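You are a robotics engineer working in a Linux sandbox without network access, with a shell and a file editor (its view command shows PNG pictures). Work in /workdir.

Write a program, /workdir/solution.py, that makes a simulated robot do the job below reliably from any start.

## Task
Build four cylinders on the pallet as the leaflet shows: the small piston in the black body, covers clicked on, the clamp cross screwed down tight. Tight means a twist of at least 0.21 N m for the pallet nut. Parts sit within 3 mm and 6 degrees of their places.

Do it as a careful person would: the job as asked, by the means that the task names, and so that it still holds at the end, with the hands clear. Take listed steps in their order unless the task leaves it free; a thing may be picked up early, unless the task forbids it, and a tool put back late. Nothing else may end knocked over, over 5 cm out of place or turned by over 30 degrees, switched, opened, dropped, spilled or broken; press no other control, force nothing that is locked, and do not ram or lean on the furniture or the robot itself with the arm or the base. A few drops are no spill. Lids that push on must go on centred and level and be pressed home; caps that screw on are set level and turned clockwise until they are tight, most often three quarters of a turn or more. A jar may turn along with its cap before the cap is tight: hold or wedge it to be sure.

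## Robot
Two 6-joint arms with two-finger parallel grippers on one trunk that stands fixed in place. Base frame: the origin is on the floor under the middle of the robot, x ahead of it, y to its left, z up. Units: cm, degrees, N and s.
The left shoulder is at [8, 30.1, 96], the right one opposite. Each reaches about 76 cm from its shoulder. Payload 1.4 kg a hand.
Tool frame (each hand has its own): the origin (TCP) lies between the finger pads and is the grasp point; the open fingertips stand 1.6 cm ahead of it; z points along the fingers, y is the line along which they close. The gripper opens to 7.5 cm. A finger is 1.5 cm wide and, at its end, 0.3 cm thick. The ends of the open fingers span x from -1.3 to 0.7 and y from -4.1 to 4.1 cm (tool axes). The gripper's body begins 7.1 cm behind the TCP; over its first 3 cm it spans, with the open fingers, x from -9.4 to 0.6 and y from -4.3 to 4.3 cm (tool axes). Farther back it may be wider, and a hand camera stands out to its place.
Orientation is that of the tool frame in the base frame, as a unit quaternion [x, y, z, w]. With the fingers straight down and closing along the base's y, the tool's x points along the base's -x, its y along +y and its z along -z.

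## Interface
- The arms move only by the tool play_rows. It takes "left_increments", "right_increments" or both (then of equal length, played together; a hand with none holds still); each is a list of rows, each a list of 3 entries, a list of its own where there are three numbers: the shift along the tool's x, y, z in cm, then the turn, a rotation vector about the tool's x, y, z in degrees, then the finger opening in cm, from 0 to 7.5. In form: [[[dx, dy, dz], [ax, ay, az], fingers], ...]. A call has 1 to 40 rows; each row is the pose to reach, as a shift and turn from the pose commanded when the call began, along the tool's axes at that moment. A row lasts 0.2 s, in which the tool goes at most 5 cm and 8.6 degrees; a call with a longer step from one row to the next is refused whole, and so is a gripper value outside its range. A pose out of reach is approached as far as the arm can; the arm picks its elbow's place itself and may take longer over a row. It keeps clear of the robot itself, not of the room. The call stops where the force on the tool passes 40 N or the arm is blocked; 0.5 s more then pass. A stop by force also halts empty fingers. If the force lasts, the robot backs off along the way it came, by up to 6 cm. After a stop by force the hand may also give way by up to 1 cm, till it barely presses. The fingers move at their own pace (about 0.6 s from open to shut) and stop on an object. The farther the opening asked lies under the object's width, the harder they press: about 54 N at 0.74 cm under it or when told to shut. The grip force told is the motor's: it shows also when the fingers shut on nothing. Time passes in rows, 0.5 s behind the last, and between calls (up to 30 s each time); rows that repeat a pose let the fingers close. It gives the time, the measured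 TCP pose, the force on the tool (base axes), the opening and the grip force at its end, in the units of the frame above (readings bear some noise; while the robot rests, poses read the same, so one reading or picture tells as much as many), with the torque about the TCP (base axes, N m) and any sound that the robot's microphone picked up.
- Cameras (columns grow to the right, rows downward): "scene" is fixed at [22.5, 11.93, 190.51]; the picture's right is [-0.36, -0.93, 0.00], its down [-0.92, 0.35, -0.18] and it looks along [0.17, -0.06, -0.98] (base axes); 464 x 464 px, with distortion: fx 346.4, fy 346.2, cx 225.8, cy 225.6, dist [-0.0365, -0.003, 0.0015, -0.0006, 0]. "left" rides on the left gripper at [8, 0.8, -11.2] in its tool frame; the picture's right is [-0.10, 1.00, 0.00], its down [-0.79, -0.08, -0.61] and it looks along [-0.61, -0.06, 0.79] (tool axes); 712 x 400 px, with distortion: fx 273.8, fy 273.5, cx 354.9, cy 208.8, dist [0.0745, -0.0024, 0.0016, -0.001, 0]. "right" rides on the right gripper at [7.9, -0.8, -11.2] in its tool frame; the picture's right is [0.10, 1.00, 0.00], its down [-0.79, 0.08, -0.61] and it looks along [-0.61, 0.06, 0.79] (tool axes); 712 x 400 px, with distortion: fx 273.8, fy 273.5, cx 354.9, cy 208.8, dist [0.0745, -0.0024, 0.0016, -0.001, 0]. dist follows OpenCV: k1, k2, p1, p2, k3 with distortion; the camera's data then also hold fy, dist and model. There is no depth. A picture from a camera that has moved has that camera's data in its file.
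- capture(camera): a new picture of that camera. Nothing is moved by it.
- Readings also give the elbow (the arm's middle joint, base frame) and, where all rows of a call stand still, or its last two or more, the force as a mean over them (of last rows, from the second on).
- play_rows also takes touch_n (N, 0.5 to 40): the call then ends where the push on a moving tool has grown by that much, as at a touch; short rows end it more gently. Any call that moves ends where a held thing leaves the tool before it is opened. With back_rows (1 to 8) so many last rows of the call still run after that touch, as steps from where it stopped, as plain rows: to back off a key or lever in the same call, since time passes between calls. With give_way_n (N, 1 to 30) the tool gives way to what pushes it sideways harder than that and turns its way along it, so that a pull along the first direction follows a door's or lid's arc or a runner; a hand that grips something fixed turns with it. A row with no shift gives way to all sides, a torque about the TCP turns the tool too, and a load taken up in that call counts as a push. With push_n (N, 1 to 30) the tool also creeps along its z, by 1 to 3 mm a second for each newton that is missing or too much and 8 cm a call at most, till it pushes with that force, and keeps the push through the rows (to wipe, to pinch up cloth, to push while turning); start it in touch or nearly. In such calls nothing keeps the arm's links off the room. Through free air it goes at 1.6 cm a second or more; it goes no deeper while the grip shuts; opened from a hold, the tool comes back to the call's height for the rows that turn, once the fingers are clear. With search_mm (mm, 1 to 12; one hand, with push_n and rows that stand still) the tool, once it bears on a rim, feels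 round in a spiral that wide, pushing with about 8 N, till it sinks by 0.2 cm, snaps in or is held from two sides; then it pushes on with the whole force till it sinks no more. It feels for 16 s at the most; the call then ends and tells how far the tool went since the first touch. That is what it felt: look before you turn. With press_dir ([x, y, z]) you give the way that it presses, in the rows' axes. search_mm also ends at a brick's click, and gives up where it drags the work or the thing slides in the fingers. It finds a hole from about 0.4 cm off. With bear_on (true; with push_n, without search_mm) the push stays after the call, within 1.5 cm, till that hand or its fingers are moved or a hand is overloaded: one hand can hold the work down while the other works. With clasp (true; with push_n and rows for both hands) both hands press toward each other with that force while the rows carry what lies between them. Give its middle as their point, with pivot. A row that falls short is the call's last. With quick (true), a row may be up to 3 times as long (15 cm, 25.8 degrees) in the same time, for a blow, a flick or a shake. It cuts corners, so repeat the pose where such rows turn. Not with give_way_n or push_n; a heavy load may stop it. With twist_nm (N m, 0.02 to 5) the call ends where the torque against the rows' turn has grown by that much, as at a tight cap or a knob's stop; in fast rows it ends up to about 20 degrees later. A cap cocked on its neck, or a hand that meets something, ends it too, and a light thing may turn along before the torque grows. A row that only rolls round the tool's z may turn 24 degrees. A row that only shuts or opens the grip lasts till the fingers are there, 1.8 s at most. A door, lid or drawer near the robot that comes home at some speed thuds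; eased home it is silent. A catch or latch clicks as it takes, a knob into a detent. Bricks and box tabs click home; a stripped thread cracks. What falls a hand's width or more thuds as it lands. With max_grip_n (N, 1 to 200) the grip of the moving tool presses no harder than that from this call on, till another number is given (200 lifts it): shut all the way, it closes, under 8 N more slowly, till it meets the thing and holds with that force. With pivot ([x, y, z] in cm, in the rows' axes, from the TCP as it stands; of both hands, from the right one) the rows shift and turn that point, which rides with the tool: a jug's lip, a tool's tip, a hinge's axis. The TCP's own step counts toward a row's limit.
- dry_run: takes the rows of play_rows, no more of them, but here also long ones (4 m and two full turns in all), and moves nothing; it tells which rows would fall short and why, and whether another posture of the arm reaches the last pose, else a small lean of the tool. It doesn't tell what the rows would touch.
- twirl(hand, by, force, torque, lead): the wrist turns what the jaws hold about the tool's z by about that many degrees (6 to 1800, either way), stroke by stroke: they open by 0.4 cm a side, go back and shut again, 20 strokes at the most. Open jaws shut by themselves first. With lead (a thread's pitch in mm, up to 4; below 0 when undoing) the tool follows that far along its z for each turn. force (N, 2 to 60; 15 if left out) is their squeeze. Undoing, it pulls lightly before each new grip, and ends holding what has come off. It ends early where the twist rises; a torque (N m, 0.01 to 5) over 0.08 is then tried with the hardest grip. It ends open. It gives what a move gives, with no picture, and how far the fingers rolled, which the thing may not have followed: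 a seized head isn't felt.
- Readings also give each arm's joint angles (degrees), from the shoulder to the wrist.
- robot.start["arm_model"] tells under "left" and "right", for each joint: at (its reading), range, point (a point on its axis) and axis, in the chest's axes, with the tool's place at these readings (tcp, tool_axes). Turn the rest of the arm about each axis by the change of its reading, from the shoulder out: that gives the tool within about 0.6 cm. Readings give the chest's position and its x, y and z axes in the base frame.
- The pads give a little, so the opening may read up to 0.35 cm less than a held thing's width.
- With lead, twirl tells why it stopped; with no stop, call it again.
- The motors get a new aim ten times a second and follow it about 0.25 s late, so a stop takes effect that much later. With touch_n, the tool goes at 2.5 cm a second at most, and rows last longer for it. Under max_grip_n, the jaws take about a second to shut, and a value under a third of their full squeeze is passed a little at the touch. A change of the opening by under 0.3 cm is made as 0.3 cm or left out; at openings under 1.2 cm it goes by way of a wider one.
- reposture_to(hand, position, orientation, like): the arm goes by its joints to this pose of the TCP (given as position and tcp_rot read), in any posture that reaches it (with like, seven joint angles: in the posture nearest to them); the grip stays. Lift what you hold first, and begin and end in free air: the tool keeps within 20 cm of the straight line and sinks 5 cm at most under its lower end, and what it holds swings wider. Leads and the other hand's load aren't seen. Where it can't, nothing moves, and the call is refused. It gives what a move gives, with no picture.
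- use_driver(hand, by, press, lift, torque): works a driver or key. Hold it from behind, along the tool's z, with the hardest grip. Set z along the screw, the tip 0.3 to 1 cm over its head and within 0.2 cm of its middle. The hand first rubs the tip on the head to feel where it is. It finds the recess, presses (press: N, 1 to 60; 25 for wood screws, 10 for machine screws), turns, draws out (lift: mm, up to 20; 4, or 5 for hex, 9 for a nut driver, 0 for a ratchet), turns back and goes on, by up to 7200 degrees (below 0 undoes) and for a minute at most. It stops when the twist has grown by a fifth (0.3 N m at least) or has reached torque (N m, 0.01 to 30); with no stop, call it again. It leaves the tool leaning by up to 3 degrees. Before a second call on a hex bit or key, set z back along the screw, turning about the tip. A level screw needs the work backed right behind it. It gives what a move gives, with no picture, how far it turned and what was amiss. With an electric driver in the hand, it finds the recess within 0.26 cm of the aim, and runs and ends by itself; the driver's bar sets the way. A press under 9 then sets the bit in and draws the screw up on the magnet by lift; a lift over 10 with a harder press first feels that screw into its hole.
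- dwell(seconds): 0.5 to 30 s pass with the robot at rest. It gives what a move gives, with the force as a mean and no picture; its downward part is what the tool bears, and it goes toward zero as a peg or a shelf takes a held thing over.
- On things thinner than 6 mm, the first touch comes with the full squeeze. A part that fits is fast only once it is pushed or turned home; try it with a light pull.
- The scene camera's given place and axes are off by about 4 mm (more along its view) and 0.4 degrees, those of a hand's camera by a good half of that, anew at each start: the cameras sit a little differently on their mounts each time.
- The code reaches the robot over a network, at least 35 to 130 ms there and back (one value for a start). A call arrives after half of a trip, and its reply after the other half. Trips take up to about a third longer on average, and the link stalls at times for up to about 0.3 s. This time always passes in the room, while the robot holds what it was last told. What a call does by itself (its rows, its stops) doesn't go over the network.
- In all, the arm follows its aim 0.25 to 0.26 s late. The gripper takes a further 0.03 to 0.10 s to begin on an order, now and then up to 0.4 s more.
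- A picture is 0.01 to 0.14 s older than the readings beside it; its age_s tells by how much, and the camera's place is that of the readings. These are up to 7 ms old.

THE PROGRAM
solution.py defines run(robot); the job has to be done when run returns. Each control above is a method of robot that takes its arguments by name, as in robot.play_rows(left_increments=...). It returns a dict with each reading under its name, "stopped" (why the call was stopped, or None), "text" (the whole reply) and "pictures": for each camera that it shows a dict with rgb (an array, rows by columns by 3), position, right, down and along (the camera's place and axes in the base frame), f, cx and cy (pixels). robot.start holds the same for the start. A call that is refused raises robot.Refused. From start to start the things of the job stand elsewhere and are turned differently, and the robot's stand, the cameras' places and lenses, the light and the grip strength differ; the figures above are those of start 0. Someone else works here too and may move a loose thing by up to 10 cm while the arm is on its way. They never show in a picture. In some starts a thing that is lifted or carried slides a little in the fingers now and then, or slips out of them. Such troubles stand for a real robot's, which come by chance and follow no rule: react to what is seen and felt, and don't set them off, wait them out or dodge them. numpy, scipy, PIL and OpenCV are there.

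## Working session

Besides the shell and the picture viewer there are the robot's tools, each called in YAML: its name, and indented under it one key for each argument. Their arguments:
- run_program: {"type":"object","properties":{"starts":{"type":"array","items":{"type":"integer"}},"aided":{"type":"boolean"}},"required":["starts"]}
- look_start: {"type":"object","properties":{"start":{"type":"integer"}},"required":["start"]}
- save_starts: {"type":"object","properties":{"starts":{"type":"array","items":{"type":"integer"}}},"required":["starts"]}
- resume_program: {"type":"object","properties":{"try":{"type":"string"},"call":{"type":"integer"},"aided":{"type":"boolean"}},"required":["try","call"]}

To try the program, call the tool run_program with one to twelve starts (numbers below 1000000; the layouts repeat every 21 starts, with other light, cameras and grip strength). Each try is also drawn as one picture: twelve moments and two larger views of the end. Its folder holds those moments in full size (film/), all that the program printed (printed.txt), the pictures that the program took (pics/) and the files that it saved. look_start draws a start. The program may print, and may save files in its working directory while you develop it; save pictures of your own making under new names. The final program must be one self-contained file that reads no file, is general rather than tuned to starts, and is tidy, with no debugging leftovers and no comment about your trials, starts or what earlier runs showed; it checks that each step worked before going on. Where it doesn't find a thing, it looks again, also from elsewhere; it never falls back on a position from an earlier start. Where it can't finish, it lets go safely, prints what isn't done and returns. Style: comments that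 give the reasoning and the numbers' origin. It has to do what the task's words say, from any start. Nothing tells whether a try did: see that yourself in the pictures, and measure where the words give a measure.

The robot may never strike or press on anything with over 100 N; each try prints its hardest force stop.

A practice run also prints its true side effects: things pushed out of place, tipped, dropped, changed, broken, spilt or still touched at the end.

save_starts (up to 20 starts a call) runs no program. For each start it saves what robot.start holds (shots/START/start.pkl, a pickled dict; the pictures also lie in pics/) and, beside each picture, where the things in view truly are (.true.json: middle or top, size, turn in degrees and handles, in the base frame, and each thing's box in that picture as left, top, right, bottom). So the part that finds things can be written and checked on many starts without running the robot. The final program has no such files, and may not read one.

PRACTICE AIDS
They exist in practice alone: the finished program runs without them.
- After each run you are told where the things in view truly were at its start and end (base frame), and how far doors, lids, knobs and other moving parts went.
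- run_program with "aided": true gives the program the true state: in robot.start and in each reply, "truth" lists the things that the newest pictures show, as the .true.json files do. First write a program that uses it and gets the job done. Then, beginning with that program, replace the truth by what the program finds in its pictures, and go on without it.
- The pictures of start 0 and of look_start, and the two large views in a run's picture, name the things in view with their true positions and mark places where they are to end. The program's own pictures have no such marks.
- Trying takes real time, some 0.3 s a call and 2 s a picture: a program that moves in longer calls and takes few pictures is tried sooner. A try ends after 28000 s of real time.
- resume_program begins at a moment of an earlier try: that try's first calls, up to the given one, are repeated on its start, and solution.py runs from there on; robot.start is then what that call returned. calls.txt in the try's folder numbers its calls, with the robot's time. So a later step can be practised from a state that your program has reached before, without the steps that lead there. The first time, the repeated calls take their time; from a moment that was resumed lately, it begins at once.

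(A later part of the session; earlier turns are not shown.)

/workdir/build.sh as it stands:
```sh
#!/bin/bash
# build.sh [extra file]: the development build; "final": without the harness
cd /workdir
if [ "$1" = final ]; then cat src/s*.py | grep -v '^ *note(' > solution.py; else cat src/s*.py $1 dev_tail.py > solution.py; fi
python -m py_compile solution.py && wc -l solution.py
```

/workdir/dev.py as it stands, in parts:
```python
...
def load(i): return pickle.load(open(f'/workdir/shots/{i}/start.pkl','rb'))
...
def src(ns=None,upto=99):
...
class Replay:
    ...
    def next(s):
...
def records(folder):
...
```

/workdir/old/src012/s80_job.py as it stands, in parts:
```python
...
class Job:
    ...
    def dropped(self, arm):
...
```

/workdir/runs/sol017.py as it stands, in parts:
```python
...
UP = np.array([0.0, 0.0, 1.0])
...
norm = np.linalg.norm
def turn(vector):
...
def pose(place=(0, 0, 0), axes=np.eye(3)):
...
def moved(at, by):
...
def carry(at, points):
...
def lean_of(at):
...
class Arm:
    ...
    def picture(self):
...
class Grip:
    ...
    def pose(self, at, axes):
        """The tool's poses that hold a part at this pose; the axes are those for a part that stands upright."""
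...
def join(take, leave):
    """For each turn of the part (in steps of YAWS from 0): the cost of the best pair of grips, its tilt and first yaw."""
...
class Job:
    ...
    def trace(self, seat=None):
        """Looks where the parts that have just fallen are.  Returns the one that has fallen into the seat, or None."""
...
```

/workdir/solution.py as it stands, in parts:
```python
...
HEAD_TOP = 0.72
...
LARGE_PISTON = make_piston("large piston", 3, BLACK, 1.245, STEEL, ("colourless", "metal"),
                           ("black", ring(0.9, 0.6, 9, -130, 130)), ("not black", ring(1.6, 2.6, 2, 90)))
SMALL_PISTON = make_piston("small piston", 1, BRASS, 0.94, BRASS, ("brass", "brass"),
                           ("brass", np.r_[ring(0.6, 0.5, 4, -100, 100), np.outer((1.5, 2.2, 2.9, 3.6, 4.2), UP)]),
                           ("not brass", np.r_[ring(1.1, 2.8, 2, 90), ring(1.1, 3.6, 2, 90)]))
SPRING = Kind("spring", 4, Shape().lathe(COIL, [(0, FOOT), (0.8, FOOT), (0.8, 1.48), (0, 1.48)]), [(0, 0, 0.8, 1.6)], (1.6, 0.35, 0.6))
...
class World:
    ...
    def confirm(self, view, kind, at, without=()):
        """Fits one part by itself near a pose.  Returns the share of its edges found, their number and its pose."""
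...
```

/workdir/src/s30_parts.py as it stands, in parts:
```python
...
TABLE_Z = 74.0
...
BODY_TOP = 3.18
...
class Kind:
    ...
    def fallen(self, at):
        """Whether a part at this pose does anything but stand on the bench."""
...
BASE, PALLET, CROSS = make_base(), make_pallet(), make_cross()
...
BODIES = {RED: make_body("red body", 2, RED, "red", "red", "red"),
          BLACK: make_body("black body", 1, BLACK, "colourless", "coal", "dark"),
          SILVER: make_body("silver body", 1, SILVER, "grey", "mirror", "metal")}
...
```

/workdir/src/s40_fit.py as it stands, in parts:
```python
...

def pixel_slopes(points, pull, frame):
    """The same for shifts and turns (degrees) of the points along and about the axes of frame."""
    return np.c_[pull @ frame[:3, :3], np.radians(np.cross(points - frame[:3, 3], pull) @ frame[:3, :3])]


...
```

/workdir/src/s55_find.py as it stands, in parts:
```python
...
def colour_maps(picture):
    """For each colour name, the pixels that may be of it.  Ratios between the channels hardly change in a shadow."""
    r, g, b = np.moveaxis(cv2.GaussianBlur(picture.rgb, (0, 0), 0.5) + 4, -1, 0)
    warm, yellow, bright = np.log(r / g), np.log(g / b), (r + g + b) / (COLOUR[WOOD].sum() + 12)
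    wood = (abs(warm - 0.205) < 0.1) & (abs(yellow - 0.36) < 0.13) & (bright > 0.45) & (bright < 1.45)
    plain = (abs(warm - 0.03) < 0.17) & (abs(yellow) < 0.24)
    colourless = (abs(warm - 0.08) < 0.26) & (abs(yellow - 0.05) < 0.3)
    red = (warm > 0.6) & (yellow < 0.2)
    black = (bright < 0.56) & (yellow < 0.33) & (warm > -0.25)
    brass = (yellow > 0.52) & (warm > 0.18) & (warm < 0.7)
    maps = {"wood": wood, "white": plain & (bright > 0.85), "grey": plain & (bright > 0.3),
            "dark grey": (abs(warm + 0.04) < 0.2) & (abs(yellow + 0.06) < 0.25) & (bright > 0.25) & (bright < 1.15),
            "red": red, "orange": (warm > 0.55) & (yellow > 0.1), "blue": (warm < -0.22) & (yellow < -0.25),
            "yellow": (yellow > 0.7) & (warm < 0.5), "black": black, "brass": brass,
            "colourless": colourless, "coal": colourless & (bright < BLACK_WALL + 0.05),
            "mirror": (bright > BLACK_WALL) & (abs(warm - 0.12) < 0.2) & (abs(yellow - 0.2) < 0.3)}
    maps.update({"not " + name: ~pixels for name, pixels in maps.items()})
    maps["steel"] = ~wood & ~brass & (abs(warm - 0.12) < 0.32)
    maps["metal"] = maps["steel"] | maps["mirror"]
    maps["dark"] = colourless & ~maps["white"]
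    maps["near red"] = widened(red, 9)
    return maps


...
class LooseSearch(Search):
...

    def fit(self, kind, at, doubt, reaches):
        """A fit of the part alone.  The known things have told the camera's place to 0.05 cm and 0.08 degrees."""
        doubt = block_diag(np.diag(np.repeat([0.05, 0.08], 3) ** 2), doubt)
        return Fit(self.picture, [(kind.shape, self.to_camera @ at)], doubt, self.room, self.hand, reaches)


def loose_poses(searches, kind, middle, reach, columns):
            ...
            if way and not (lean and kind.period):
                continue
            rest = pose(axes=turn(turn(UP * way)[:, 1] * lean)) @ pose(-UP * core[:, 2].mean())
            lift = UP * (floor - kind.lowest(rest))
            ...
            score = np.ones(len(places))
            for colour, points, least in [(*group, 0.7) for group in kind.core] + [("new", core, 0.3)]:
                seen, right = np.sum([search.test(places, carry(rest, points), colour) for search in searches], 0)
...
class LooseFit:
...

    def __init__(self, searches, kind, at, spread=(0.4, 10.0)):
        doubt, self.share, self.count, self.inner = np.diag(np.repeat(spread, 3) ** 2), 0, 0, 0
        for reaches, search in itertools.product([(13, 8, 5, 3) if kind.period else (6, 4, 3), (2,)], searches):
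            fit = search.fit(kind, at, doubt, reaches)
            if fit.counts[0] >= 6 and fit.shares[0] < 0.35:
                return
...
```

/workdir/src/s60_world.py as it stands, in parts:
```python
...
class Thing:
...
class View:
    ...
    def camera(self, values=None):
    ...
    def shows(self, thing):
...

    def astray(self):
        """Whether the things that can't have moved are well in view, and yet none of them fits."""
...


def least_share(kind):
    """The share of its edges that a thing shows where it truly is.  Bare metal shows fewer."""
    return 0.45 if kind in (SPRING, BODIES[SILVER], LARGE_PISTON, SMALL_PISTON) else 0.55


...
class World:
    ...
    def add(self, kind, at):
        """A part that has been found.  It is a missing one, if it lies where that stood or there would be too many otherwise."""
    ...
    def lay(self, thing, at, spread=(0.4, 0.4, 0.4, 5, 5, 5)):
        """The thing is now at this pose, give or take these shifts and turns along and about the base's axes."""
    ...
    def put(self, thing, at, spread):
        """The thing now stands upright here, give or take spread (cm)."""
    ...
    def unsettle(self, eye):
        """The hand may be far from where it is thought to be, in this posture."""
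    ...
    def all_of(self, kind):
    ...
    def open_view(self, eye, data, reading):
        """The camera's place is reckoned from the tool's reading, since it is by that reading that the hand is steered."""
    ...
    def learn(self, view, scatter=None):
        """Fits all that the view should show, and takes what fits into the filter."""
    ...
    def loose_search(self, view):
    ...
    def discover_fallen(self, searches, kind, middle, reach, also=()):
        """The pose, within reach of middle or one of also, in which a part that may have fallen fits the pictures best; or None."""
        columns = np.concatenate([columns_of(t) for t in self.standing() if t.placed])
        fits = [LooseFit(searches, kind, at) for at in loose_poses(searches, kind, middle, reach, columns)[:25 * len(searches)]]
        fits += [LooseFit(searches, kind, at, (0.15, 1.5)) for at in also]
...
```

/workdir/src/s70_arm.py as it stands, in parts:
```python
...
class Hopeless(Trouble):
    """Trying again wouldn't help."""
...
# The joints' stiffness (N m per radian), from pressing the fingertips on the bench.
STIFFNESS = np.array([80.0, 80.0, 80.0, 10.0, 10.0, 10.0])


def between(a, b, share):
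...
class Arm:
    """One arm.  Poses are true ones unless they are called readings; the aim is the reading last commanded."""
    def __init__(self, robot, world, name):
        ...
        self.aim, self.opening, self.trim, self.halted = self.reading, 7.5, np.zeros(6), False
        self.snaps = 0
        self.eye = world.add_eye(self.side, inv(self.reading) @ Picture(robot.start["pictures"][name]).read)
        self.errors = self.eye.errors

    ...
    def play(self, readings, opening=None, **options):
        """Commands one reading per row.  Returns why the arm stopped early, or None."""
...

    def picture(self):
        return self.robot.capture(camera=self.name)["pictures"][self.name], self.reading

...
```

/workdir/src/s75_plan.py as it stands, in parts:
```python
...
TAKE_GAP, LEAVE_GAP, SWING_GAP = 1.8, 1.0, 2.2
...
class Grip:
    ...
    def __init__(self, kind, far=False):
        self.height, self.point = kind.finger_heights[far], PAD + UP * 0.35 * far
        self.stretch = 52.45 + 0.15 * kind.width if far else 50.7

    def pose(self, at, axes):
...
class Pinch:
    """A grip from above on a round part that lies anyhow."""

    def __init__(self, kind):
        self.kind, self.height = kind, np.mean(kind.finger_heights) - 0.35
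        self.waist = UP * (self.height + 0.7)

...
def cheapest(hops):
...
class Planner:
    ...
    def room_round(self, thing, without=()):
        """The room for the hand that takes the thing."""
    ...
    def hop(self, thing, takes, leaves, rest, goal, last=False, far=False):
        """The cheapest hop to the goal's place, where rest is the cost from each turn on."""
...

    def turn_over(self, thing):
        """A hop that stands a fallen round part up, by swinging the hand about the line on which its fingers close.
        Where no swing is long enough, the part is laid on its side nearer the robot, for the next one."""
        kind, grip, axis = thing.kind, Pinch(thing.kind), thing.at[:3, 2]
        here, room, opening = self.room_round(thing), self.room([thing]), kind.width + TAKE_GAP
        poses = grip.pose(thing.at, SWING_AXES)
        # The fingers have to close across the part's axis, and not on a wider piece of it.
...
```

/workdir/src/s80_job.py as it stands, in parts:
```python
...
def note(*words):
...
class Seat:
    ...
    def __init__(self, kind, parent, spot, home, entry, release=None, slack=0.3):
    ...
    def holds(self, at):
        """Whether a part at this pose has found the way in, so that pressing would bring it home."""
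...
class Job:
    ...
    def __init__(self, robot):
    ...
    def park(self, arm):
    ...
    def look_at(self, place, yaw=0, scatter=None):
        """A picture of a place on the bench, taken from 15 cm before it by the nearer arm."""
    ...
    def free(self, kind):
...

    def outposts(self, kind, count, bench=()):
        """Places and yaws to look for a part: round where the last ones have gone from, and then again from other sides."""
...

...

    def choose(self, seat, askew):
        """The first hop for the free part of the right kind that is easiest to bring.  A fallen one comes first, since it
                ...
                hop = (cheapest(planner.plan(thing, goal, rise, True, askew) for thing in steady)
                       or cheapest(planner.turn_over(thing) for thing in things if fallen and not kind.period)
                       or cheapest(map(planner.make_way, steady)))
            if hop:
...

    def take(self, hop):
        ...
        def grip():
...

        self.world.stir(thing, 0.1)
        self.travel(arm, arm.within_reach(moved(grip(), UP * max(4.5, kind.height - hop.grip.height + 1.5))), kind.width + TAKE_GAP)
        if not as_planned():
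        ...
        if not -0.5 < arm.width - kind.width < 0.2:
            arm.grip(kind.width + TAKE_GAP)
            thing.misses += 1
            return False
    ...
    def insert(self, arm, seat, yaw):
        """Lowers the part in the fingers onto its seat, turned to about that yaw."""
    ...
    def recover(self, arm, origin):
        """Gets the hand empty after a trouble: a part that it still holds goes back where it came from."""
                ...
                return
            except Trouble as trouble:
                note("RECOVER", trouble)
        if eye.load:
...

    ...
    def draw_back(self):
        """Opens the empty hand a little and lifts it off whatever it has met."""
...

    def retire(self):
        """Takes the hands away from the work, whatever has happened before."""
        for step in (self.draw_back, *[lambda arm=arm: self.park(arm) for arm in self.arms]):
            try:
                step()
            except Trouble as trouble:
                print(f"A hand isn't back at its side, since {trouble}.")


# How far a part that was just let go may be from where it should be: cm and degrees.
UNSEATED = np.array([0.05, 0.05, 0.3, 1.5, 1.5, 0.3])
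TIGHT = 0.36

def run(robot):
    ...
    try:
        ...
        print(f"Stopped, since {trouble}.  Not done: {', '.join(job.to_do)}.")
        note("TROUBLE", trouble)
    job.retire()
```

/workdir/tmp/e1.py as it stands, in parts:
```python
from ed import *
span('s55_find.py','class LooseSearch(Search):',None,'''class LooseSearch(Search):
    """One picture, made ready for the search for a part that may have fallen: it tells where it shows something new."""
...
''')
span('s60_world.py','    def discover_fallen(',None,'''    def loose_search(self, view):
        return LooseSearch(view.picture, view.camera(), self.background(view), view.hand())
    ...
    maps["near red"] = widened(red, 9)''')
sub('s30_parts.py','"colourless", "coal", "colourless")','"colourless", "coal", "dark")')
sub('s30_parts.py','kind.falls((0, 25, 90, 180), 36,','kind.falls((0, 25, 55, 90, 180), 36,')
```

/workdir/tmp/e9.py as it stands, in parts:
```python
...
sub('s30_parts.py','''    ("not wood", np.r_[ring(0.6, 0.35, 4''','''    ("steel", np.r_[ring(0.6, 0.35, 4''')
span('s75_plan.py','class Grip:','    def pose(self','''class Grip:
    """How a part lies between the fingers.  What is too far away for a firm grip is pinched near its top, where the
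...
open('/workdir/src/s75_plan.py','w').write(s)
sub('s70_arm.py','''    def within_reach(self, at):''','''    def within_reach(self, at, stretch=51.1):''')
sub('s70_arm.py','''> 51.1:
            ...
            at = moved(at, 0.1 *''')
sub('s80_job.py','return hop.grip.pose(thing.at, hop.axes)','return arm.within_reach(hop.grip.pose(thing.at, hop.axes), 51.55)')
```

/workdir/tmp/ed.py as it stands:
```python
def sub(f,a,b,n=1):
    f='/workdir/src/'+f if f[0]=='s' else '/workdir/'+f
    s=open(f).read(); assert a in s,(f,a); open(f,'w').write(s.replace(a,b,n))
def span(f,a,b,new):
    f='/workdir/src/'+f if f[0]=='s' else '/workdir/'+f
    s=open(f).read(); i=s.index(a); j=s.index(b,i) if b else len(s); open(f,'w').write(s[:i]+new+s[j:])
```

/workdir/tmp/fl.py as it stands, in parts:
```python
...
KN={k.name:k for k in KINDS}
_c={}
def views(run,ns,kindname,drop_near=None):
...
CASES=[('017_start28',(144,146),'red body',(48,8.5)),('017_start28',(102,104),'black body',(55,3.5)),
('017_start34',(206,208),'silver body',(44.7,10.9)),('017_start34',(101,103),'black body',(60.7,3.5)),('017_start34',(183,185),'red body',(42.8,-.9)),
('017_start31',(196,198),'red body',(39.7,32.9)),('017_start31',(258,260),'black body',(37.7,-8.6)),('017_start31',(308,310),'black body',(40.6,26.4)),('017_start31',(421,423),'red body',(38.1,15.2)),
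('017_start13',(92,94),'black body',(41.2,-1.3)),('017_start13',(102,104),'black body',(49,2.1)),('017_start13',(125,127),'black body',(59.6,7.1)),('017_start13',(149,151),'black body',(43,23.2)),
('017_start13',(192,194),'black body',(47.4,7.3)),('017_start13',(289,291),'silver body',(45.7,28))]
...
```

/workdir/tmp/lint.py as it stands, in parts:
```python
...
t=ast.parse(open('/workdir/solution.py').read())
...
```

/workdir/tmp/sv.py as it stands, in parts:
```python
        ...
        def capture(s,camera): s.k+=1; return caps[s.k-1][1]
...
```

View /workdir/tmp/a.png

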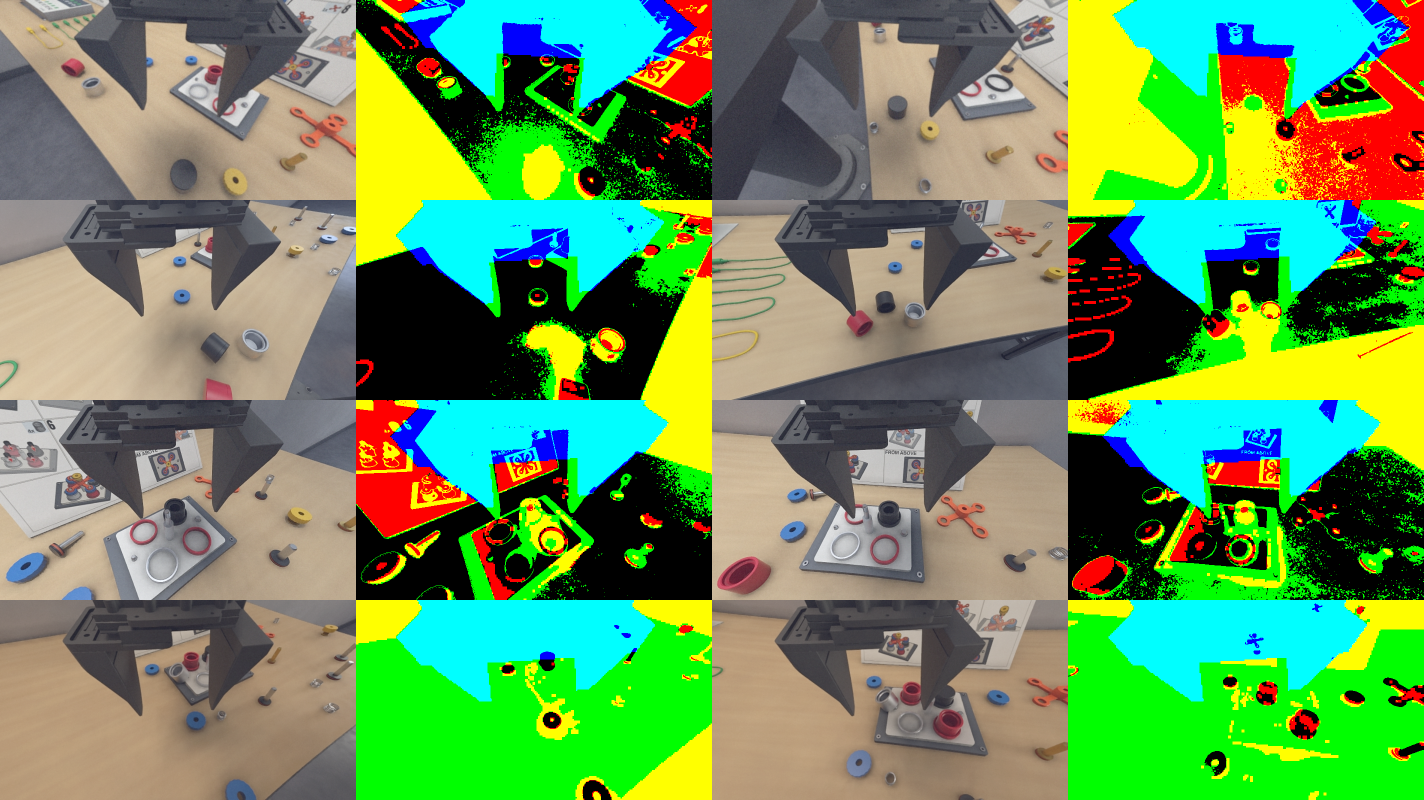

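```bash
cd /workdir/tmp && cat > e2.py <<'E'
from ed import *
sub('s55_find.py','''    maps["dark"] = colourless & ~maps["white"]\n''','')
sub('s30_parts.py','"colourless", "coal", "dark")','"colourless", "coal", "black")')
sub('s55_find.py','[(*group, 0.7) for group in kind.core]','[(*group, 0.6) for group in kind.core]')
sub('s55_find.py','def fit(self, kind, at, doubt, reaches):','def fit(self, kind, at, doubt, reaches, search=0):')
sub('s55_find.py','doubt, self.room, self.hand, reaches)','doubt, self.room, self.hand, reaches, search)')
sub('s55_find.py','spread=(0.4, 10.0)','spread=(0.7, 10.0)')
sub('s55_find.py','''            fit = search.fit(kind, at, doubt, reaches)
''','''            pixels = search.picture.focal[0] * np.sqrt(np.trace(doubt[:3, :3])) / norm((at - search.eye)[:3, 3])
            fit = search.fit(kind, at, doubt, reaches, int(min(pixels, 16)) if pixels > 5 else 0)
''')
sub('s60_world.py','[:25 * len(searches)]','[:40 + 15 * len(searches)]')
E
python e2.py; python fl2.py 0 1 2 3 4 5 6 > o1.txt 2>&1 & python fl2.py 7 8 9 10 11 12 13 14 > o2.txt 2>&1; wait; cat o1.txt o2.txt | sed 's/array//; s/  */ /g'
```

```text
0 red body 1 loose 17 0.9 59.0 21.75 (([48.53, 9.51, 78.35]), 'lean 115', 'low 75.9') 3s
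0 red body 2 loose 6 0.94 105.0 41.25 (([48.65, 9.42, 78.2 ]), 'lean 115', 'low 75.7') 5s
1 black body 1 loose 18 0.91 43.0 25.5 (([53.96, 4.09, 78.56]), 'lean 8', 'low 76.7') 2s
1 black body 2 loose 24 0.98 65.0 68.75 (([55.02, 3.62, 77.4 ]), 'lean 5', 'low 75.7') 5s
2 silver body 1 loose 12 0.91 34.0 25.5 (([46.69, 11.15, 77.41]), 'lean 31', 'low 75.0') 2s
2 silver body 2 loose 13 0.86 59.0 21.25 (([46.67, 10.9 , 76.98]), 'lean 31', 'low 74.6') 5s
3 black body 1 loose 15 1.0 15.0 -1.25 (([59.45, 4.1 , 76.72]), 'lean 65', 'low 74.3') 1s
3 black body 2 loose 22 1.0 69.0 7.25 (([61.07, 3.35, 75.7 ]), 'lean 178', 'low 74.0') 2s
4 red body 1 loose 27 0.97 31.0 41.75 (([42.74, -0.81, 77.63]), 'lean 1', 'low 76.0') 2s
4 red body 2 loose 23 1.0 60.0 84.25 (([42.86, -0.91, 77.42]), 'lean 1', 'low 75.8') 6s
5 red body 1 loose 3 0.79 53.0 9.25 (([38.03, 31.89, 76.41]), 'lean 73', 'low 74.1') 1s
5 red body 2 loose 3 1.0 116.0 32.25 (([38.36, 32.1 , 76.18]), 'lean 89', 'low 74.2') 2s
6 black body 1 loose 6 0.99 69.0 9.0 (([37.69, -8.63, 75.88]), 'lean 179', 'low 74.3') 1s
6 black body 2 loose 4 0.98 129.0 10.75 (([37.74, -8.66, 75.71]), 'lean 180', 'low 74.1') 2s
7 black body 1 None 1s
7 black body 2 loose 2 1.0 126.0 15.75 (([42.17, 26.34, 76.03]), 'lean 89', 'low 74.0') 1s
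8 red body 1 loose 10 1.0 59.0 27.5 (([38.12, 15.2 , 75.76]), 'lean 0', 'low 74.2') 1s
8 red body 2 loose 12 1.0 117.0 64.25 (([38.16, 15.18, 75.77]), 'lean 0', 'low 74.2') 2s
9 black body 1 None 0s
9 black body 2 None 0s
10 black body 1 None 0s
10 black body 2 None 0s
11 black body 1 loose 4 0.85 34.0 1.75 (([61.3 , 7.13, 75.94]), 'lean 89', 'low 73.9') 2s
11 black body 2 loose 5 0.91 87.0 8.75 (([61.39, 7.09, 75.95]), 'lean 88', 'low 73.9') 2s
12 black body 1 loose 11 1.0 55.0 7.0 (([43.56, 23.18, 75.98]), 'lean 88', 'low 74.0') 1s
12 black body 2 loose 5 1.0 115.0 14.5 (([43.58, 23.19, 75.95]), 'lean 90', 'low 74.0') 2s
13 black body 1 loose 12 0.97 58.0 23.5 (([40.67, 19.16, 75.59]), 'lean 0', 'low 74.0') 1s
13 black body 2 None 0s
14 silver body 1 loose 12 0.77 31.8 24.75 (([46.27, 28.1 , 75.4 ]), 'lean 8', 'low 73.6') 1s
14 silver body 2 loose 7 0.78 61.2 42.0 (([46.36, 28.06, 75.31]), 'lean 8', 'low 73.5') 2s
```

```bash
cd /workdir/tmp && cat > e3.py <<'E'
from ed import *
sub('s40_fit.py','''def pixel_slopes(''','''def drift(before, after):
    """By how many pixels the scene has moved between two pictures.  The fingers and their load move with the camera."""
    a, b = [cv2.GaussianBlur(cv2.cvtColor(data["rgb"], cv2.COLOR_RGB2GRAY), (0, 0), 1.0) for data in (before, after)]
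    corners = cv2.goodFeaturesToTrack(a, 60, 0.02, 15)
    if corners is None:
        return 0.0
    return float(np.percentile(norm(cv2.calcOpticalFlowPyrLK(a, b, corners, None)[0] - corners, axis=-1), 80))


def pixel_slopes(''')
span('s70_arm.py','    def picture(self):',None,'''    def capture(self):
        return self.robot.capture(camera=self.name)["pictures"][self.name]

    def picture(self):
        """A picture and its reading.  After a move the wrist may tremble for a second, which throws a picture off by degrees
        though the readings hardly show it.  So each is checked against a second one, till enough in a row have been steady."""
        data = self.capture()
        for _ in range(5 if self.checks > 0 else 0):
            before, data = data, self.capture()
            note("    drift", drift(before, data))
            if drift(before, data) < 0.6:
                break
            self.checks = STEADY_PICTURES
            self.play([self.aim] * 2)
            data = self.capture()
        self.checks -= 1
        return data, self.reading

    def look(self, scatter=None):
        """A picture, taken into what is known.  One that doesn't fit is taken again; if the fixed things still don't show
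        where they should, the arm's errors are greater than was thought."""
        for attempt in range(3):
            view = self.world.open_view(self.eye, *self.picture())
            self.world.learn(view, scatter)
            if not view.astray(fixed=attempt > 0) or attempt == 2:
                return view
            self.checks = max(self.checks, 2)
            self.play([self.aim] * 2)
            if attempt:
                self.world.unsettle(self.eye)


''')
sub('s70_arm.py','        self.snaps = 0\n','        self.snaps, self.checks = 0, STEADY_PICTURES\n')
sub('s70_arm.py','''10.0, 10.0, 10.0])
''','''10.0, 10.0, 10.0])
STEADY_PICTURES = 14
''')
span('s60_world.py','    def astray(self):','\n\ndef least_share','''    def astray(self, fixed):
        """Whether things are well in view, and yet none of them fits.  With fixed, only those count that can't have moved."""
        seen = [t for t, count in self.counts.items() if count > 30 and t is not self.eye.load
                and (t.placed and t.kind in (BASE, PALLET, CROSS) or not fixed)]
        return bool(seen) and not any(self.shows(t) for t in seen)
''')
span('s80_job.py','    def outposts(','    def choose(','''    def outposts(self, kind, count):
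        """Places and yaws to look for a part: from three sides round where the last ones have gone from, then all over the bench."""
        near = [place + by for place in self.world.gone.get(kind, [])[-count:] for by in ((0, 0), (-7, 7), (-7, -7), (8, 0))]
        bench = [np.array([x, y], float) for y in (52, 32, 12, -8, -28, -48) for x in (30, 48, 66)]
        return [(place, yaw) for places in (near, bench) for yaw in (0, 35, -35) for place in places]

    def spot_fallen(self, view, kind, place, also=()):
        """The part that this view shows lying about, or None.  One outline suits many poses, so two more views decide."""
        world = self.world
        searches = [world.loose_search(view)]
        at = world.discover_fallen(searches, kind, place, 18, also)
        if at is not None:
            note("FALLEN?", kind.name, at[:3, 3], "lean %.0f" % lean_of(at))
            place = carry(at, UP * kind.height / 2)[:2]
            searches += [world.loose_search(self.look_at(place, yaw)) for yaw in (40, -40)]
            at = world.discover_fallen(searches, kind, place, 5, [at, *also])
        if at is None or len(self.free(kind)) + sum(t.placed for t in world.all_of(kind)) >= kind.count:
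            return None
        note("FALLEN", kind.name, at[:3, 3], "lean %.0f" % lean_of(at))
        thing = world.add(kind, at)
        if kind.fallen(at):
            world.lay(thing, at, (0.15, 0.15, 0.15, 3, 3, 3))
        else:
            world.put(thing, pose((*at[:2, 3], TABLE_Z), at[:3, :3]), 0.2)
        return thing

    def trace(self, seat=None):
        """Looks where the parts that have just fallen are.  Returns the one that has fallen into the seat, or None."""
        world, lucky = self.world, None
        while world.dropped:
            kind = world.dropped[-1]
            also = [seat.at(height) for height in {seat.home, seat.release}] if seat and seat.kind is kind else []
            found = (self.spot_fallen(self.look_at(place, yaw), kind, place, also) for place, yaw in self.outposts(kind, 1))
            thing = next(filter(None, found), None)
            if thing and also and seat.holds(thing.at):
                world.put(thing, thing.at, 0.1)
                thing.placed, lucky = True, thing
            world.dropped.pop()
        return lucky

    def find(self, kind):
        """Looks for a free part, standing or fallen."""
        for thing in [t for t in self.world.all_of(kind) if t.misses]:
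            self.world.gone.setdefault(kind, []).append(thing.at[:2, 3])
        for place, yaw in self.outposts(kind, 2):
            view = self.look_at(place, yaw)
            if self.free(kind) or self.spot_fallen(view, kind, place) or self.free(kind):
                return
        raise Hopeless(f"no {kind.name} is to be seen")

''')
E
python e3.py; cd ..; cat > tmp/dr.py <<'E'
import sys; sys.path.insert(0,'/workdir')
import dev,numpy as np
S=dev.src()
for r in ('018_start31','018_start1'):
    R=dev.records('runs/'+r); out=[]
    for a,b in zip(R[:-1],R[1:]):
        if a[0]==b[0]=='capture': out.append('%.1f'%S['drift'](a[2]['pictures']['left'],b[2]['pictures']['left']))
        elif a[0]=='dwell': out.append('|')
    print(' '.join(out))
E
python tmp/dr.py; python tmp/lint.py
```

```text
5.9 0.8 0.1 0.1 0.3 0.3 0.3 0.2 0.1 0.5 0.1 | 5.2 1.7 1.8 4.0 4.9 7.7 3.8 5.9 4.3 4.2 5.9 | 0.6 0.1 0.2 0.3 0.3 0.1 0.1 0.1 0.5 0.6 0.6 | 2.2 5.0 4.1 4.3 4.2 5.8 3.8 4.2 5.8 2.7 1.0 |
0.8 0.3 0.2 0.7 0.3 0.0 0.4 0.4 0.3 0.1 0.1 | 0.9 0.4 0.1 0.3 0.0 1.0 0.8 0.5 0.8 0.7 0.1 | 0.3 0.2 0.1 0.1 0.6 0.8 0.0 0.1 0.1 0.3 0.3 | 0.6 0.4 0.4 0.1 0.1 0.3 0.3 0.2 0.2 0.3 0.1 |
undefined {'RESUME'}
unused {'load_fit', 'resumed'}
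```

```bash
cd /workdir && python - <<'E'
import sys; sys.path.insert(0,'tmp')
from ed import *
sub('s40_fit.py','cv2.goodFeaturesToTrack(a, 60, 0.02, 15)','cv2.goodFeaturesToTrack(a, 40, 0.05, 15, blockSize=11)')
sub('s40_fit.py','corners, axis=-1), 80))','corners, axis=-1), 75))')
E
python tmp/dr.py
```

```text
5.6 0.8 0.1 0.1 0.2 0.3 0.2 0.1 0.0 0.4 0.1 | 4.7 1.5 1.6 3.9 4.3 6.2 3.3 5.2 3.5 3.4 4.9 | 0.5 0.1 0.2 0.3 0.3 0.1 0.1 0.1 0.4 0.5 0.5 | 1.6 4.5 3.1 3.6 3.3 4.9 2.8 3.2 4.7 2.1 0.9 |
0.7 0.3 0.2 0.6 0.3 0.0 0.4 0.4 0.3 0.1 0.1 | 0.8 0.3 0.1 0.2 0.0 0.7 0.5 0.3 0.6 0.5 0.1 | 0.2 0.2 0.1 0.1 0.6 0.8 0.0 0.1 0.1 0.3 0.3 | 0.4 0.4 0.3 0.0 0.1 0.2 0.2 0.2 0.2 0.2 0.1 |
```

```bash
cd /workdir/tmp && cat > e4.py <<'E'
from ed import *
sub('s70_arm.py','drift(before, data) < 0.6','drift(before, data) < 1.0')
sub('s75_plan.py','''PAD + UP * 0.35 * far
''','''PAD + UP * 0.35 * far
        self.opening = kind.width + TAKE_GAP
''')
sub('s75_plan.py','''    def __init__(self, kind):
        self.kind, self.height = kind, np.mean(kind.finger_heights) - 0.35
''','''    def __init__(self, kind, gap):
        self.kind, self.opening, self.height = kind, kind.width + gap, np.mean(kind.finger_heights) - 0.35
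''')
sub('s75_plan.py','def turn_over(self, thing):','def turn_over(self, thing, gap):')
sub('s75_plan.py','''Pinch(thing.kind), thing.at[:3, 2]
        here, room, opening = self.room_round(thing), self.room([thing]), kind.width + TAKE_GAP
''','''Pinch(thing.kind, gap), thing.at[:3, 2]
        here, room, opening = self.room_round(thing), self.room([thing]), grip.opening
''')
sub('s80_job.py','''cheapest(planner.turn_over(thing) for thing in things if fallen and not kind.period)
''','''cheapest(planner.turn_over(thing, TAKE_GAP) for thing in things if fallen and not kind.period)
                       or cheapest(planner.turn_over(thing, TAKE_GAP / 3) for thing in things if fallen and not kind.period)
''')
sub('s80_job.py','hop.grip.height + 1.5))), kind.width + TAKE_GAP)','hop.grip.height + 1.5))), hop.grip.opening)')
sub('s80_job.py','''            arm.grip(kind.width + TAKE_GAP)
''','''            arm.grip(hop.grip.opening)
''')
E
python e4.py; cat > fl4.py <<'E'
from fl import *
import types
S['note']=lambda *a:0
for i in (0,2):
    run,ns,name,place=CASES[i]
    w,V=views(run,ns,name,np.array(place)); kind=KN[name]
    LS=[w.loose_search(v) for v in V]
    at=w.discover_fallen(LS,kind,place,5)
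    R,L=_c[run] if 0 else __import__('fl')._c[run]
    arms=[]
    rob=types.SimpleNamespace(start=R[0][2])
    w.eyes=[]; arms=[Arm(rob,w,n) for n in ('left','right')]
    for a,e in zip(arms,L[ns[1]]['after']['eyes']): a.eye.mount=e['mount']; a.errors.values,a.errors.posture=e['values'],e['posture']
    w.bare[10:55,30:120]=True
    P=Planner(w,arms)
    for a in (at,at@pose(UP*BODY_TOP,turn([180,0,0]))):
        t=Thing(kind,a,0); w.things.append(t)
        for gap in (1.8,.6):
            h=P.turn_over(t,gap); print(i,'%.0f'%lean_of(a),a[:3,2],gap,h and (h.cost,h.arm.name,lean_of(h.goal)))
        w.things.pop()
E
python fl4.py
```

```text
0 115 [-0.47  0.77 -0.42] 1.8 (np.float64(10.07579335629108), 'left', np.float64(14.994290800488894))
0 115 [-0.47  0.77 -0.42] 0.6 (np.float64(10.03579333721759), 'left', np.float64(14.994290800488894))
0 65 [ 0.47 -0.77  0.42] 1.8 (np.float64(7.391772008571253), 'left', np.float64(15.019115781887914))
0 65 [ 0.47 -0.77  0.42] 0.6 (np.float64(5.817371959743128), 'left', np.float64(15.019115781887914))
2 31 [-0.17  0.48  0.86] 1.8 (np.float64(1.1054268677780155), 'left', np.float64(5.540247290913991))
2 31 [-0.17  0.48  0.86] 0.6 (np.float64(1.145426886851504), 'left', np.float64(5.540247290913991))
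2 149 [ 0.17 -0.48 -0.86] 1.8 (np.float64(35.575682223398374), 'left', np.float64(99.45959737150054))
2 149 [ 0.17 -0.48 -0.86] 0.6 None
```

```bash
cd /workdir/tmp && cat > e5.py <<'E'
from ed import *
span('s80_job.py','    def retire(self):','\n\n# How far a part','''    def retire(self):
        """Takes the hands away from the work, empty, whatever has happened before."""
        for arm in sorted(self.arms, key=lambda arm: arm in self.parked):
            try:
                if arm.eye.load:
                    self.recover(arm, arm.eye.load.at)
                self.draw_back()
                self.park(arm)
            except Trouble as trouble:
                print(f"The {arm.name} hand isn't back at its side, since {trouble}.")
''')
sub('s80_job.py','''    except Trouble as trouble:
        print(f"Stopped,''','''    except Exception as trouble:
        print(f"Stopped,''')
sub('s80_job.py','note("TROUBLE", trouble)','note("TROUBLE", trouble, "" if isinstance(trouble, Trouble) else __import__("traceback").format_exc())')
E
python e5.py; cat > ex_base.py <<'E'
_seen = Job.seen_at
def _s(self, thing):
    at = _seen(self, thing)
    if thing.kind in (SMALL_PISTON, LARGE_PISTON) and at is not None:
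        share, count, _ = self.world.confirm(_V[0], SPRING, moved(thing.at, UP * HEAD_TOP))
        note('emptybore', share, count)
    return at
Job.seen_at = _s
_V = [None]; _lk = Job.look
def _lk2(self, *a):
    _V[0] = _lk(self, *a); return _V[0]
Job.look = _lk2
E
cd ..; (echo "DROP_P={'piston':.4,'spring':.4,'cover':.4,'cross':.6,'nut':.6}"; cat tmp/ex_drop.py tmp/ex_base.py) > tmp/ex.py; ./build.sh tmp/ex.py; cp solution.py runs/sol019.py; python tmp/lint.py
```

```text
2563 solution.py
undefined {'RESUME'}
unused {'resumed', 'load_fit'}
```

run_program:
  starts: [42,43,44,45,46,31]
  aided: true

```text
start 42: the program ran to its end; ended at 240 s after 221 calls; force stops 0; side effects: none; picture: runs/019_start42/film.png
truly, at the start (base frame, cm): cylinder pallet middle [58.7, 44.2, 78.0], turned 17.0 degrees; cylinder body middle [35.8, 37.7, 75.6], turned -153.0 degrees; large piston middle [51.9, -32.7, 76.3], turned -146.0 degrees; return spring middle [36.0, -24.6, 74.8], turned -107.0 degrees; cylinder body middle [61.1, 28.0, 75.6], turned -14.0 degrees; small piston middle [44.5, -23.7, 76.3], turned 100.0 degrees; return spring middle [64.9, -19.4, 74.8], turned -88.0 degrees; cylinder body middle [29.3, 57.8, 75.6], turned -97.0 degrees; large piston middle [46.4, -9.7, 76.3], turned -125.0 degrees; return spring middle [40.2, -27.4, 74.8], turned 115.0 degrees; cylinder body middle [44.1, 53.0, 75.6], turned -168.0 degrees; large piston middle [39.6, -18.5, 76.3], turned 65.0 degrees; return spring middle [29.2, -23.9, 74.8], turned 2.0 degrees; clamp cross middle [54.8, -15.8, 75.1], turned -177.0 degrees; cylinder cover middle [44.1, 28.6, 74.7], turned 111.0 degrees; cylinder cover middle [55.9, -0.4, 74.7], turned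 9.0 degrees
truly, at the end (base frame, cm): cylinder pallet middle [51.5, 11.9, 79.0], turned -90.0 degrees; cylinder body middle [48.1, 8.5, 77.4], turned -168.0 degrees; large piston middle [51.9, -32.7, 76.3], turned -146.0 degrees; return spring middle [36.0, -24.6, 74.8], turned -107.0 degrees; cylinder body middle [54.8, 8.5, 77.4], turned -39.0 degrees; small piston middle [45.0, -0.4, 74.8], turned 129.0 degrees; return spring middle [64.9, -19.4, 74.8], turned -88.0 degrees; cylinder body middle [48.1, 15.3, 77.4], turned -167.0 degrees; large piston middle [54.9, 15.3, 78.5], turned -100.0 degrees; return spring middle [40.2, -27.4, 74.8], turned 115.0 degrees; cylinder body middle [54.9, 15.3, 77.4], turned -178.0 degrees; large piston middle [39.6, -18.5, 76.3], turned 65.0 degrees; clamp cross middle [54.8, -15.8, 75.1], turned -177.0 degrees; cylinder cover middle [44.1, 28.6, 74.7], turned 111.0 degrees; cylinder cover middle [55.9, -0.4, 74.7], turned 9.0 degrees; cylinder cover middle [32.3, 25.9, 74.7], turned -43.0 degrees
Stopped, since no small piston is within reach.  Not done: the pistons, the springs, the covers clicked on, the clamp cross, the nut screwed tight.
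real 356 cpu 29

start 43: the program ran to its end; ended at 1944 s after 1448 calls; force stops 0; side effects: none; picture: runs/019_start43/film.png
truly, at the start (base frame, cm): cylinder pallet middle [56.9, 26.0, 78.0], turned 94.0 degrees; cylinder body middle [44.6, 35.3, 75.6], turned 94.0 degrees; large piston middle [42.3, -32.3, 76.3], turned -118.0 degrees; return spring middle [33.7, -32.3, 74.8], turned 137.0 degrees; cylinder body middle [43.4, 22.6, 75.6], turned 54.0 degrees; small piston middle [41.3, 14.1, 76.3], turned 121.0 degrees; return spring middle [46.9, -0.9, 74.8], turned 4.0 degrees; cylinder body middle [62.5, 38.6, 75.6], turned 81.0 degrees; large piston middle [52.2, -42.8, 76.3], turned -156.0 degrees; return spring middle [39.6, -27.8, 74.8], turned 13.0 degrees; cylinder body middle [68.3, 4.4, 75.6], turned -68.0 degrees; large piston middle [44.3, -41.1, 76.3], turned -149.0 degrees; return spring middle [38.2, -35.4, 74.8], turned -87.0 degrees; clamp cross middle [62.0, -24.1, 75.1], turned -141.0 degrees; cylinder cover middle [49.8, 41.8, 74.7], turned 107.0 degrees; cylinder cover middle [43.0, -7.4, 74.7], turned -166.0 degrees
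truly, at the end (base frame, cm): cylinder pallet middle [56.5, 2.0, 79.0], turned -90.0 degrees; cylinder body middle [53.1, -1.4, 77.4], turned 78.0 degrees; large piston middle [54.0, -1.0, 78.8], turned -91.0 degrees; cylinder body middle [59.9, -1.4, 77.4], turned 69.0 degrees; return spring middle [52.6, -1.6, 78.9], turned 22.0 degrees; cylinder body middle [53.0, 5.3, 77.4], turned 46.0 degrees; large piston middle [59.8, 5.3, 78.5], turned 170.0 degrees; cylinder body middle [59.8, 5.3, 77.4], turned -117.0 degrees; large piston middle [53.0, 5.3, 78.5], turned -101.0 degrees; clamp cross middle [62.0, -24.1, 75.1], turned -141.0 degrees; cylinder cover middle [53.0, 5.3, 79.2], turned -151.0 degrees; cylinder cover middle [59.8, 5.3, 79.2], turned 164.0 degrees; cylinder cover middle [46.1, -7.0, 74.7], turned -35.0 degrees; cylinder cover middle [59.9, -1.4, 79.2], turned 111.0 degrees; pallet nut middle [54.0, -36.4, 75.3], turned 120.0 degrees; yellow patch lead middle [39.0, 63.0, 74.3]
Stopped, since the cover doesn't stay in its place.  Not done: the covers clicked on, the clamp cross, the nut screwed tight.
real 3021 cpu 259

start 44: the program ran to its end; ended at 692 s after 560 calls; force stops 0; side effects: none; picture: runs/019_start44/film.png
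truly, at the start (base frame, cm): cylinder pallet middle [69.1, 33.3, 78.0], turned -127.0 degrees; cylinder body middle [43.2, 20.2, 75.6], turned -144.0 degrees; large piston middle [57.0, 10.3, 76.3], turned 115.0 degrees; return spring middle [37.9, -35.3, 74.8], turned 71.0 degrees; cylinder body middle [50.1, 15.5, 75.6], turned 178.0 degrees; small piston middle [52.0, -41.9, 76.3], turned 39.0 degrees; return spring middle [44.4, -39.7, 74.8], turned 51.0 degrees; cylinder body middle [41.0, 29.8, 75.6], turned -64.0 degrees; large piston middle [40.2, -28.3, 76.3], turned -42.0 degrees; return spring middle [60.7, -37.6, 74.8], turned 150.0 degrees; cylinder body middle [36.2, 38.0, 75.6], turned -64.0 degrees; large piston middle [36.3, -43.2, 76.3], turned -120.0 degrees; return spring middle [72.9, -35.6, 74.8], turned 137.0 degrees; clamp cross middle [59.3, -23.6, 75.1], turned 100.0 degrees; cylinder cover middle [42.0, -6.1, 74.7], turned 91.0 degrees; cylinder cover middle [63.8, 18.7, 74.7], turned -95.0 degrees
truly, at the end (base frame, cm): cylinder pallet middle [56.5, -3.0, 79.0], turned -90.0 degrees; cylinder body middle [59.9, 0.4, 77.4], turned 165.0 degrees; large piston middle [57.0, 10.3, 76.3], turned 115.0 degrees; return spring middle [37.9, -35.3, 74.8], turned 71.0 degrees; cylinder body middle [59.9, -6.4, 77.4], turned -155.0 degrees; small piston middle [56.7, -18.9, 74.8], turned 80.0 degrees; return spring middle [44.4, -39.7, 74.8], turned 51.0 degrees; cylinder body middle [53.1, 0.4, 77.4], turned -99.0 degrees; large piston middle [40.2, -28.3, 76.3], turned -42.0 degrees; return spring middle [60.7, -37.6, 74.8], turned 150.0 degrees; cylinder body middle [53.1, -6.4, 77.4], turned -89.0 degrees; large piston middle [59.9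, 0.4, 78.5], turned -59.0 degrees; return spring middle [72.9, -35.6, 74.8], turned 137.0 degrees; clamp cross middle [59.0, -25.0, 75.1], turned 113.0 degrees; cylinder cover middle [42.0, -6.1, 74.7], turned 91.0 degrees; cylinder cover middle [63.8, 18.7, 74.7], turned -95.0 degrees
Stopped, since the small piston doesn't stay in its place.  Not done: the pistons, the springs, the covers clicked on, the clamp cross, the nut screwed tight.
real 812 cpu 112

start 45: the program ran to its end; ended at 520 s after 461 calls; force stops 0; side effects: none; picture: runs/019_start45/film.png
truly, at the start (base frame, cm): cylinder pallet middle [49.6, 34.1, 78.0], turned -9.0 degrees; cylinder body middle [60.1, 12.2, 75.6], turned -116.0 degrees; large piston middle [47.1, -28.7, 76.3], turned 154.0 degrees; return spring middle [61.0, 0.8, 74.8], turned -91.0 degrees; cylinder body middle [29.0, -12.3, 75.6], turned -146.0 degrees; small piston middle [30.1, -1.4, 76.3], turned 165.0 degrees; return spring middle [41.4, -28.2, 74.8], turned -150.0 degrees; cylinder body middle [32.6, 15.9, 75.6], turned 112.0 degrees; large piston middle [32.6, -20.7, 76.3], turned 96.0 degrees; return spring middle [37.4, 1.8, 74.8], turned 152.0 degrees; cylinder body middle [31.2, 8.2, 75.6], turned 74.0 degrees; large piston middle [37.5, 7.3, 76.3], turned -46.0 degrees; return spring middle [24.8, -18.7, 74.8], turned 63.0 degrees; clamp cross middle [44.5, -17.7, 75.1], turned -113.0 degrees; cylinder cover middle [22.9, 1.0, 74.7], turned 106.0 degrees; cylinder cover middle [33.7, 34.1, 74.7], turned -118.0 degrees
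truly, at the end (base frame, cm): cylinder pallet middle [46.5, 2.0, 79.0], turned -90.0 degrees; cylinder body middle [43.0, -1.4, 77.4], turned -95.0 degrees; large piston middle [47.1, -28.7, 76.3], turned 154.0 degrees; return spring middle [61.0, 0.8, 74.8], turned -91.0 degrees; cylinder body middle [49.8, -1.3, 77.4], turned -123.0 degrees; small piston middle [51.4, -9.6, 75.3], turned 175.0 degrees; return spring middle [41.4, -28.2, 74.8], turned -150.0 degrees; cylinder body middle [43.0, 5.4, 77.4], turned 101.0 degrees; large piston middle [32.6, -20.7, 76.3], turned 96.0 degrees; cylinder body middle [49.9, 5.3, 77.4], turned 134.0 degrees; large piston middle [37.5, 7.3, 76.3], turned -46.0 degrees; clamp cross middle [44.5, -17.7, 75.1], turned -113.0 degrees; cylinder cover middle [22.9, 1.0, 74.7], turned 106.0 degrees; cylinder cover middle [33.7, 34.1, 74.7], turned -118.0 degrees; cylinder cover middle [59.1, -9.7, 74.7], turned 15.0 degrees; cylinder cover middle [32.9, -35.0, 74.7], turned 68.0 degrees
Stopped, since no small piston is within reach.  Not done: the pistons, the springs, the covers clicked on, the clamp cross, the nut screwed tight.
real 656 cpu 78

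start 46: the program ran to its end; ended at 463 s after 392 calls; force stops 0; side effects: none; picture: runs/019_start46/film.png
truly, at the start (base frame, cm): cylinder pallet middle [60.0, 34.8, 78.0], turned 105.0 degrees; cylinder body middle [61.7, 53.5, 75.6], turned 37.0 degrees; large piston middle [71.9, -19.1, 76.3], turned -19.0 degrees; return spring middle [36.9, 23.5, 74.8], turned 81.0 degrees; cylinder body middle [39.5, 44.6, 75.6], turned -10.0 degrees; small piston middle [47.6, -6.1, 76.3], turned 97.0 degrees; return spring middle [39.8, -8.6, 74.8], turned -121.0 degrees; cylinder body middle [46.3, 36.1, 75.6], turned -79.0 degrees; large piston middle [38.7, 5.5, 76.3], turned -28.0 degrees; return spring middle [45.5, -20.3, 74.8], turned -109.0 degrees; cylinder body middle [50.3, 51.4, 75.6], turned 64.0 degrees; large piston middle [34.2, -8.7, 76.3], turned -50.0 degrees; return spring middle [54.7, -29.4, 74.8], turned -83.0 degrees; clamp cross middle [61.6, -6.7, 75.1], turned -115.0 degrees; cylinder cover middle [41.2, 16.5, 74.7], turned -50.0 degrees; cylinder cover middle [35.8, 35.8, 74.7], turned -121.0 degrees
truly, at the end (base frame, cm): cylinder pallet middle [56.5, 12.0, 79.0], turned -90.0 degrees; cylinder body middle [53.0, 8.7, 77.4], turned 8.0 degrees; large piston middle [35.7, -16.6, 74.9], turned -86.0 degrees; cylinder body middle [59.8, 8.6, 77.4], turned -75.0 degrees; small piston middle [59.8, 8.6, 78.5], turned 112.0 degrees; return spring middle [39.8, -8.6, 74.8], turned -121.0 degrees; cylinder body middle [53.0, 15.4, 77.4], turned -114.0 degrees; large piston middle [53.0, 8.7, 78.5], turned -18.0 degrees; return spring middle [45.5, -20.3, 74.8], turned -109.0 degrees; cylinder body middle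 [59.9, 15.4, 77.4], turned -38.0 degrees; large piston middle [59.9, 15.4, 78.5], turned -10.0 degrees; return spring middle [54.7, -29.4, 74.8], turned -83.0 degrees; clamp cross middle [61.6, -6.7, 75.1], turned -115.0 degrees; cylinder cover middle [41.2, 16.5, 74.7], turned -50.0 degrees; cylinder cover middle [35.8, 35.8, 74.7], turned -121.0 degrees; cylinder cover middle [45.0, 1.2, 74.7], turned -4.0 degrees
Stopped, since no large piston is within reach.  Not done: the pistons, the springs, the covers clicked on, the clamp cross, the nut screwed tight.
real 641 cpu 100

start 31: the program ran to its end; ended at 605 s after 521 calls; force stops 0; side effects: none; picture: runs/019_start31/film.png
truly, at the start (base frame, cm): cylinder pallet middle [70.5, 33.0, 78.0], turned -17.0 degrees; cylinder body middle [34.4, 8.7, 75.6], turned -46.0 degrees; large piston middle [67.0, -1.0, 76.3], turned 6.0 degrees; return spring middle [63.9, -36.5, 74.8], turned -4.0 degrees; cylinder body middle [42.8, -2.0, 75.6], turned 53.0 degrees; small piston middle [50.3, -20.0, 76.3], turned 29.0 degrees; return spring middle [48.7, -36.0, 74.8], turned 88.0 degrees; cylinder body middle [37.1, 21.1, 75.6], turned -83.0 degrees; large piston middle [39.9, -38.5, 76.3], turned -34.0 degrees; return spring middle [31.5, -11.7, 74.8], turned 162.0 degrees; cylinder body middle [60.9, 18.6, 75.6], turned -39.0 degrees; large piston middle [48.5, -42.5, 76.3], turned 25.0 degrees; return spring middle [38.0, -22.1, 74.8], turned -165.0 degrees; clamp cross middle [62.3, -23.4, 75.1], turned -63.0 degrees; cylinder cover middle [53.6, 21.4, 74.7], turned 101.0 degrees; cylinder cover middle [36.5, -29.1, 74.7], turned 59.0 degrees
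truly, at the end (base frame, cm): cylinder pallet middle [56.5, -3.0, 79.0], turned -90.0 degrees; cylinder body middle [60.0, 0.4, 77.4], turned -90.0 degrees; large piston middle [67.0, -1.0, 76.3], turned 6.0 degrees; return spring middle [63.9, -36.5, 74.8], turned -4.0 degrees; cylinder body middle [59.9, -6.4, 77.4], turned 98.0 degrees; small piston middle [55.3, -10.5, 76.4], turned 177.0 degrees; return spring middle [48.7, -36.0, 74.8], turned 88.0 degrees; cylinder body middle [53.2, 0.4, 77.4], turned -97.0 degrees; large piston middle [60.0, 0.4, 78.5], turned 26.0 degrees; return spring middle [31.5, -11.7, 74.8], turned 162.0 degrees; cylinder body middle [53.2, -6.4, 77.4], turned -32.0 degrees; large piston middle [48.5, -42.5, 76.3], turned 25.0 degrees; return spring middle [38.0, -22.1, 74.8], turned -165.0 degrees; clamp cross middle [62.3, -23.4, 75.1], turned -63.0 degrees; cylinder cover middle [53.6, 21.4, 74.7], turned 101.0 degrees; cylinder cover middle [36.5, -29.1, 74.7], turned 59.0 degrees
Stopped, since the small piston doesn't stay in its place.  Not done: the pistons, the springs, the covers clicked on, the clamp cross, the nut screwed tight.
real 759 cpu 75
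```

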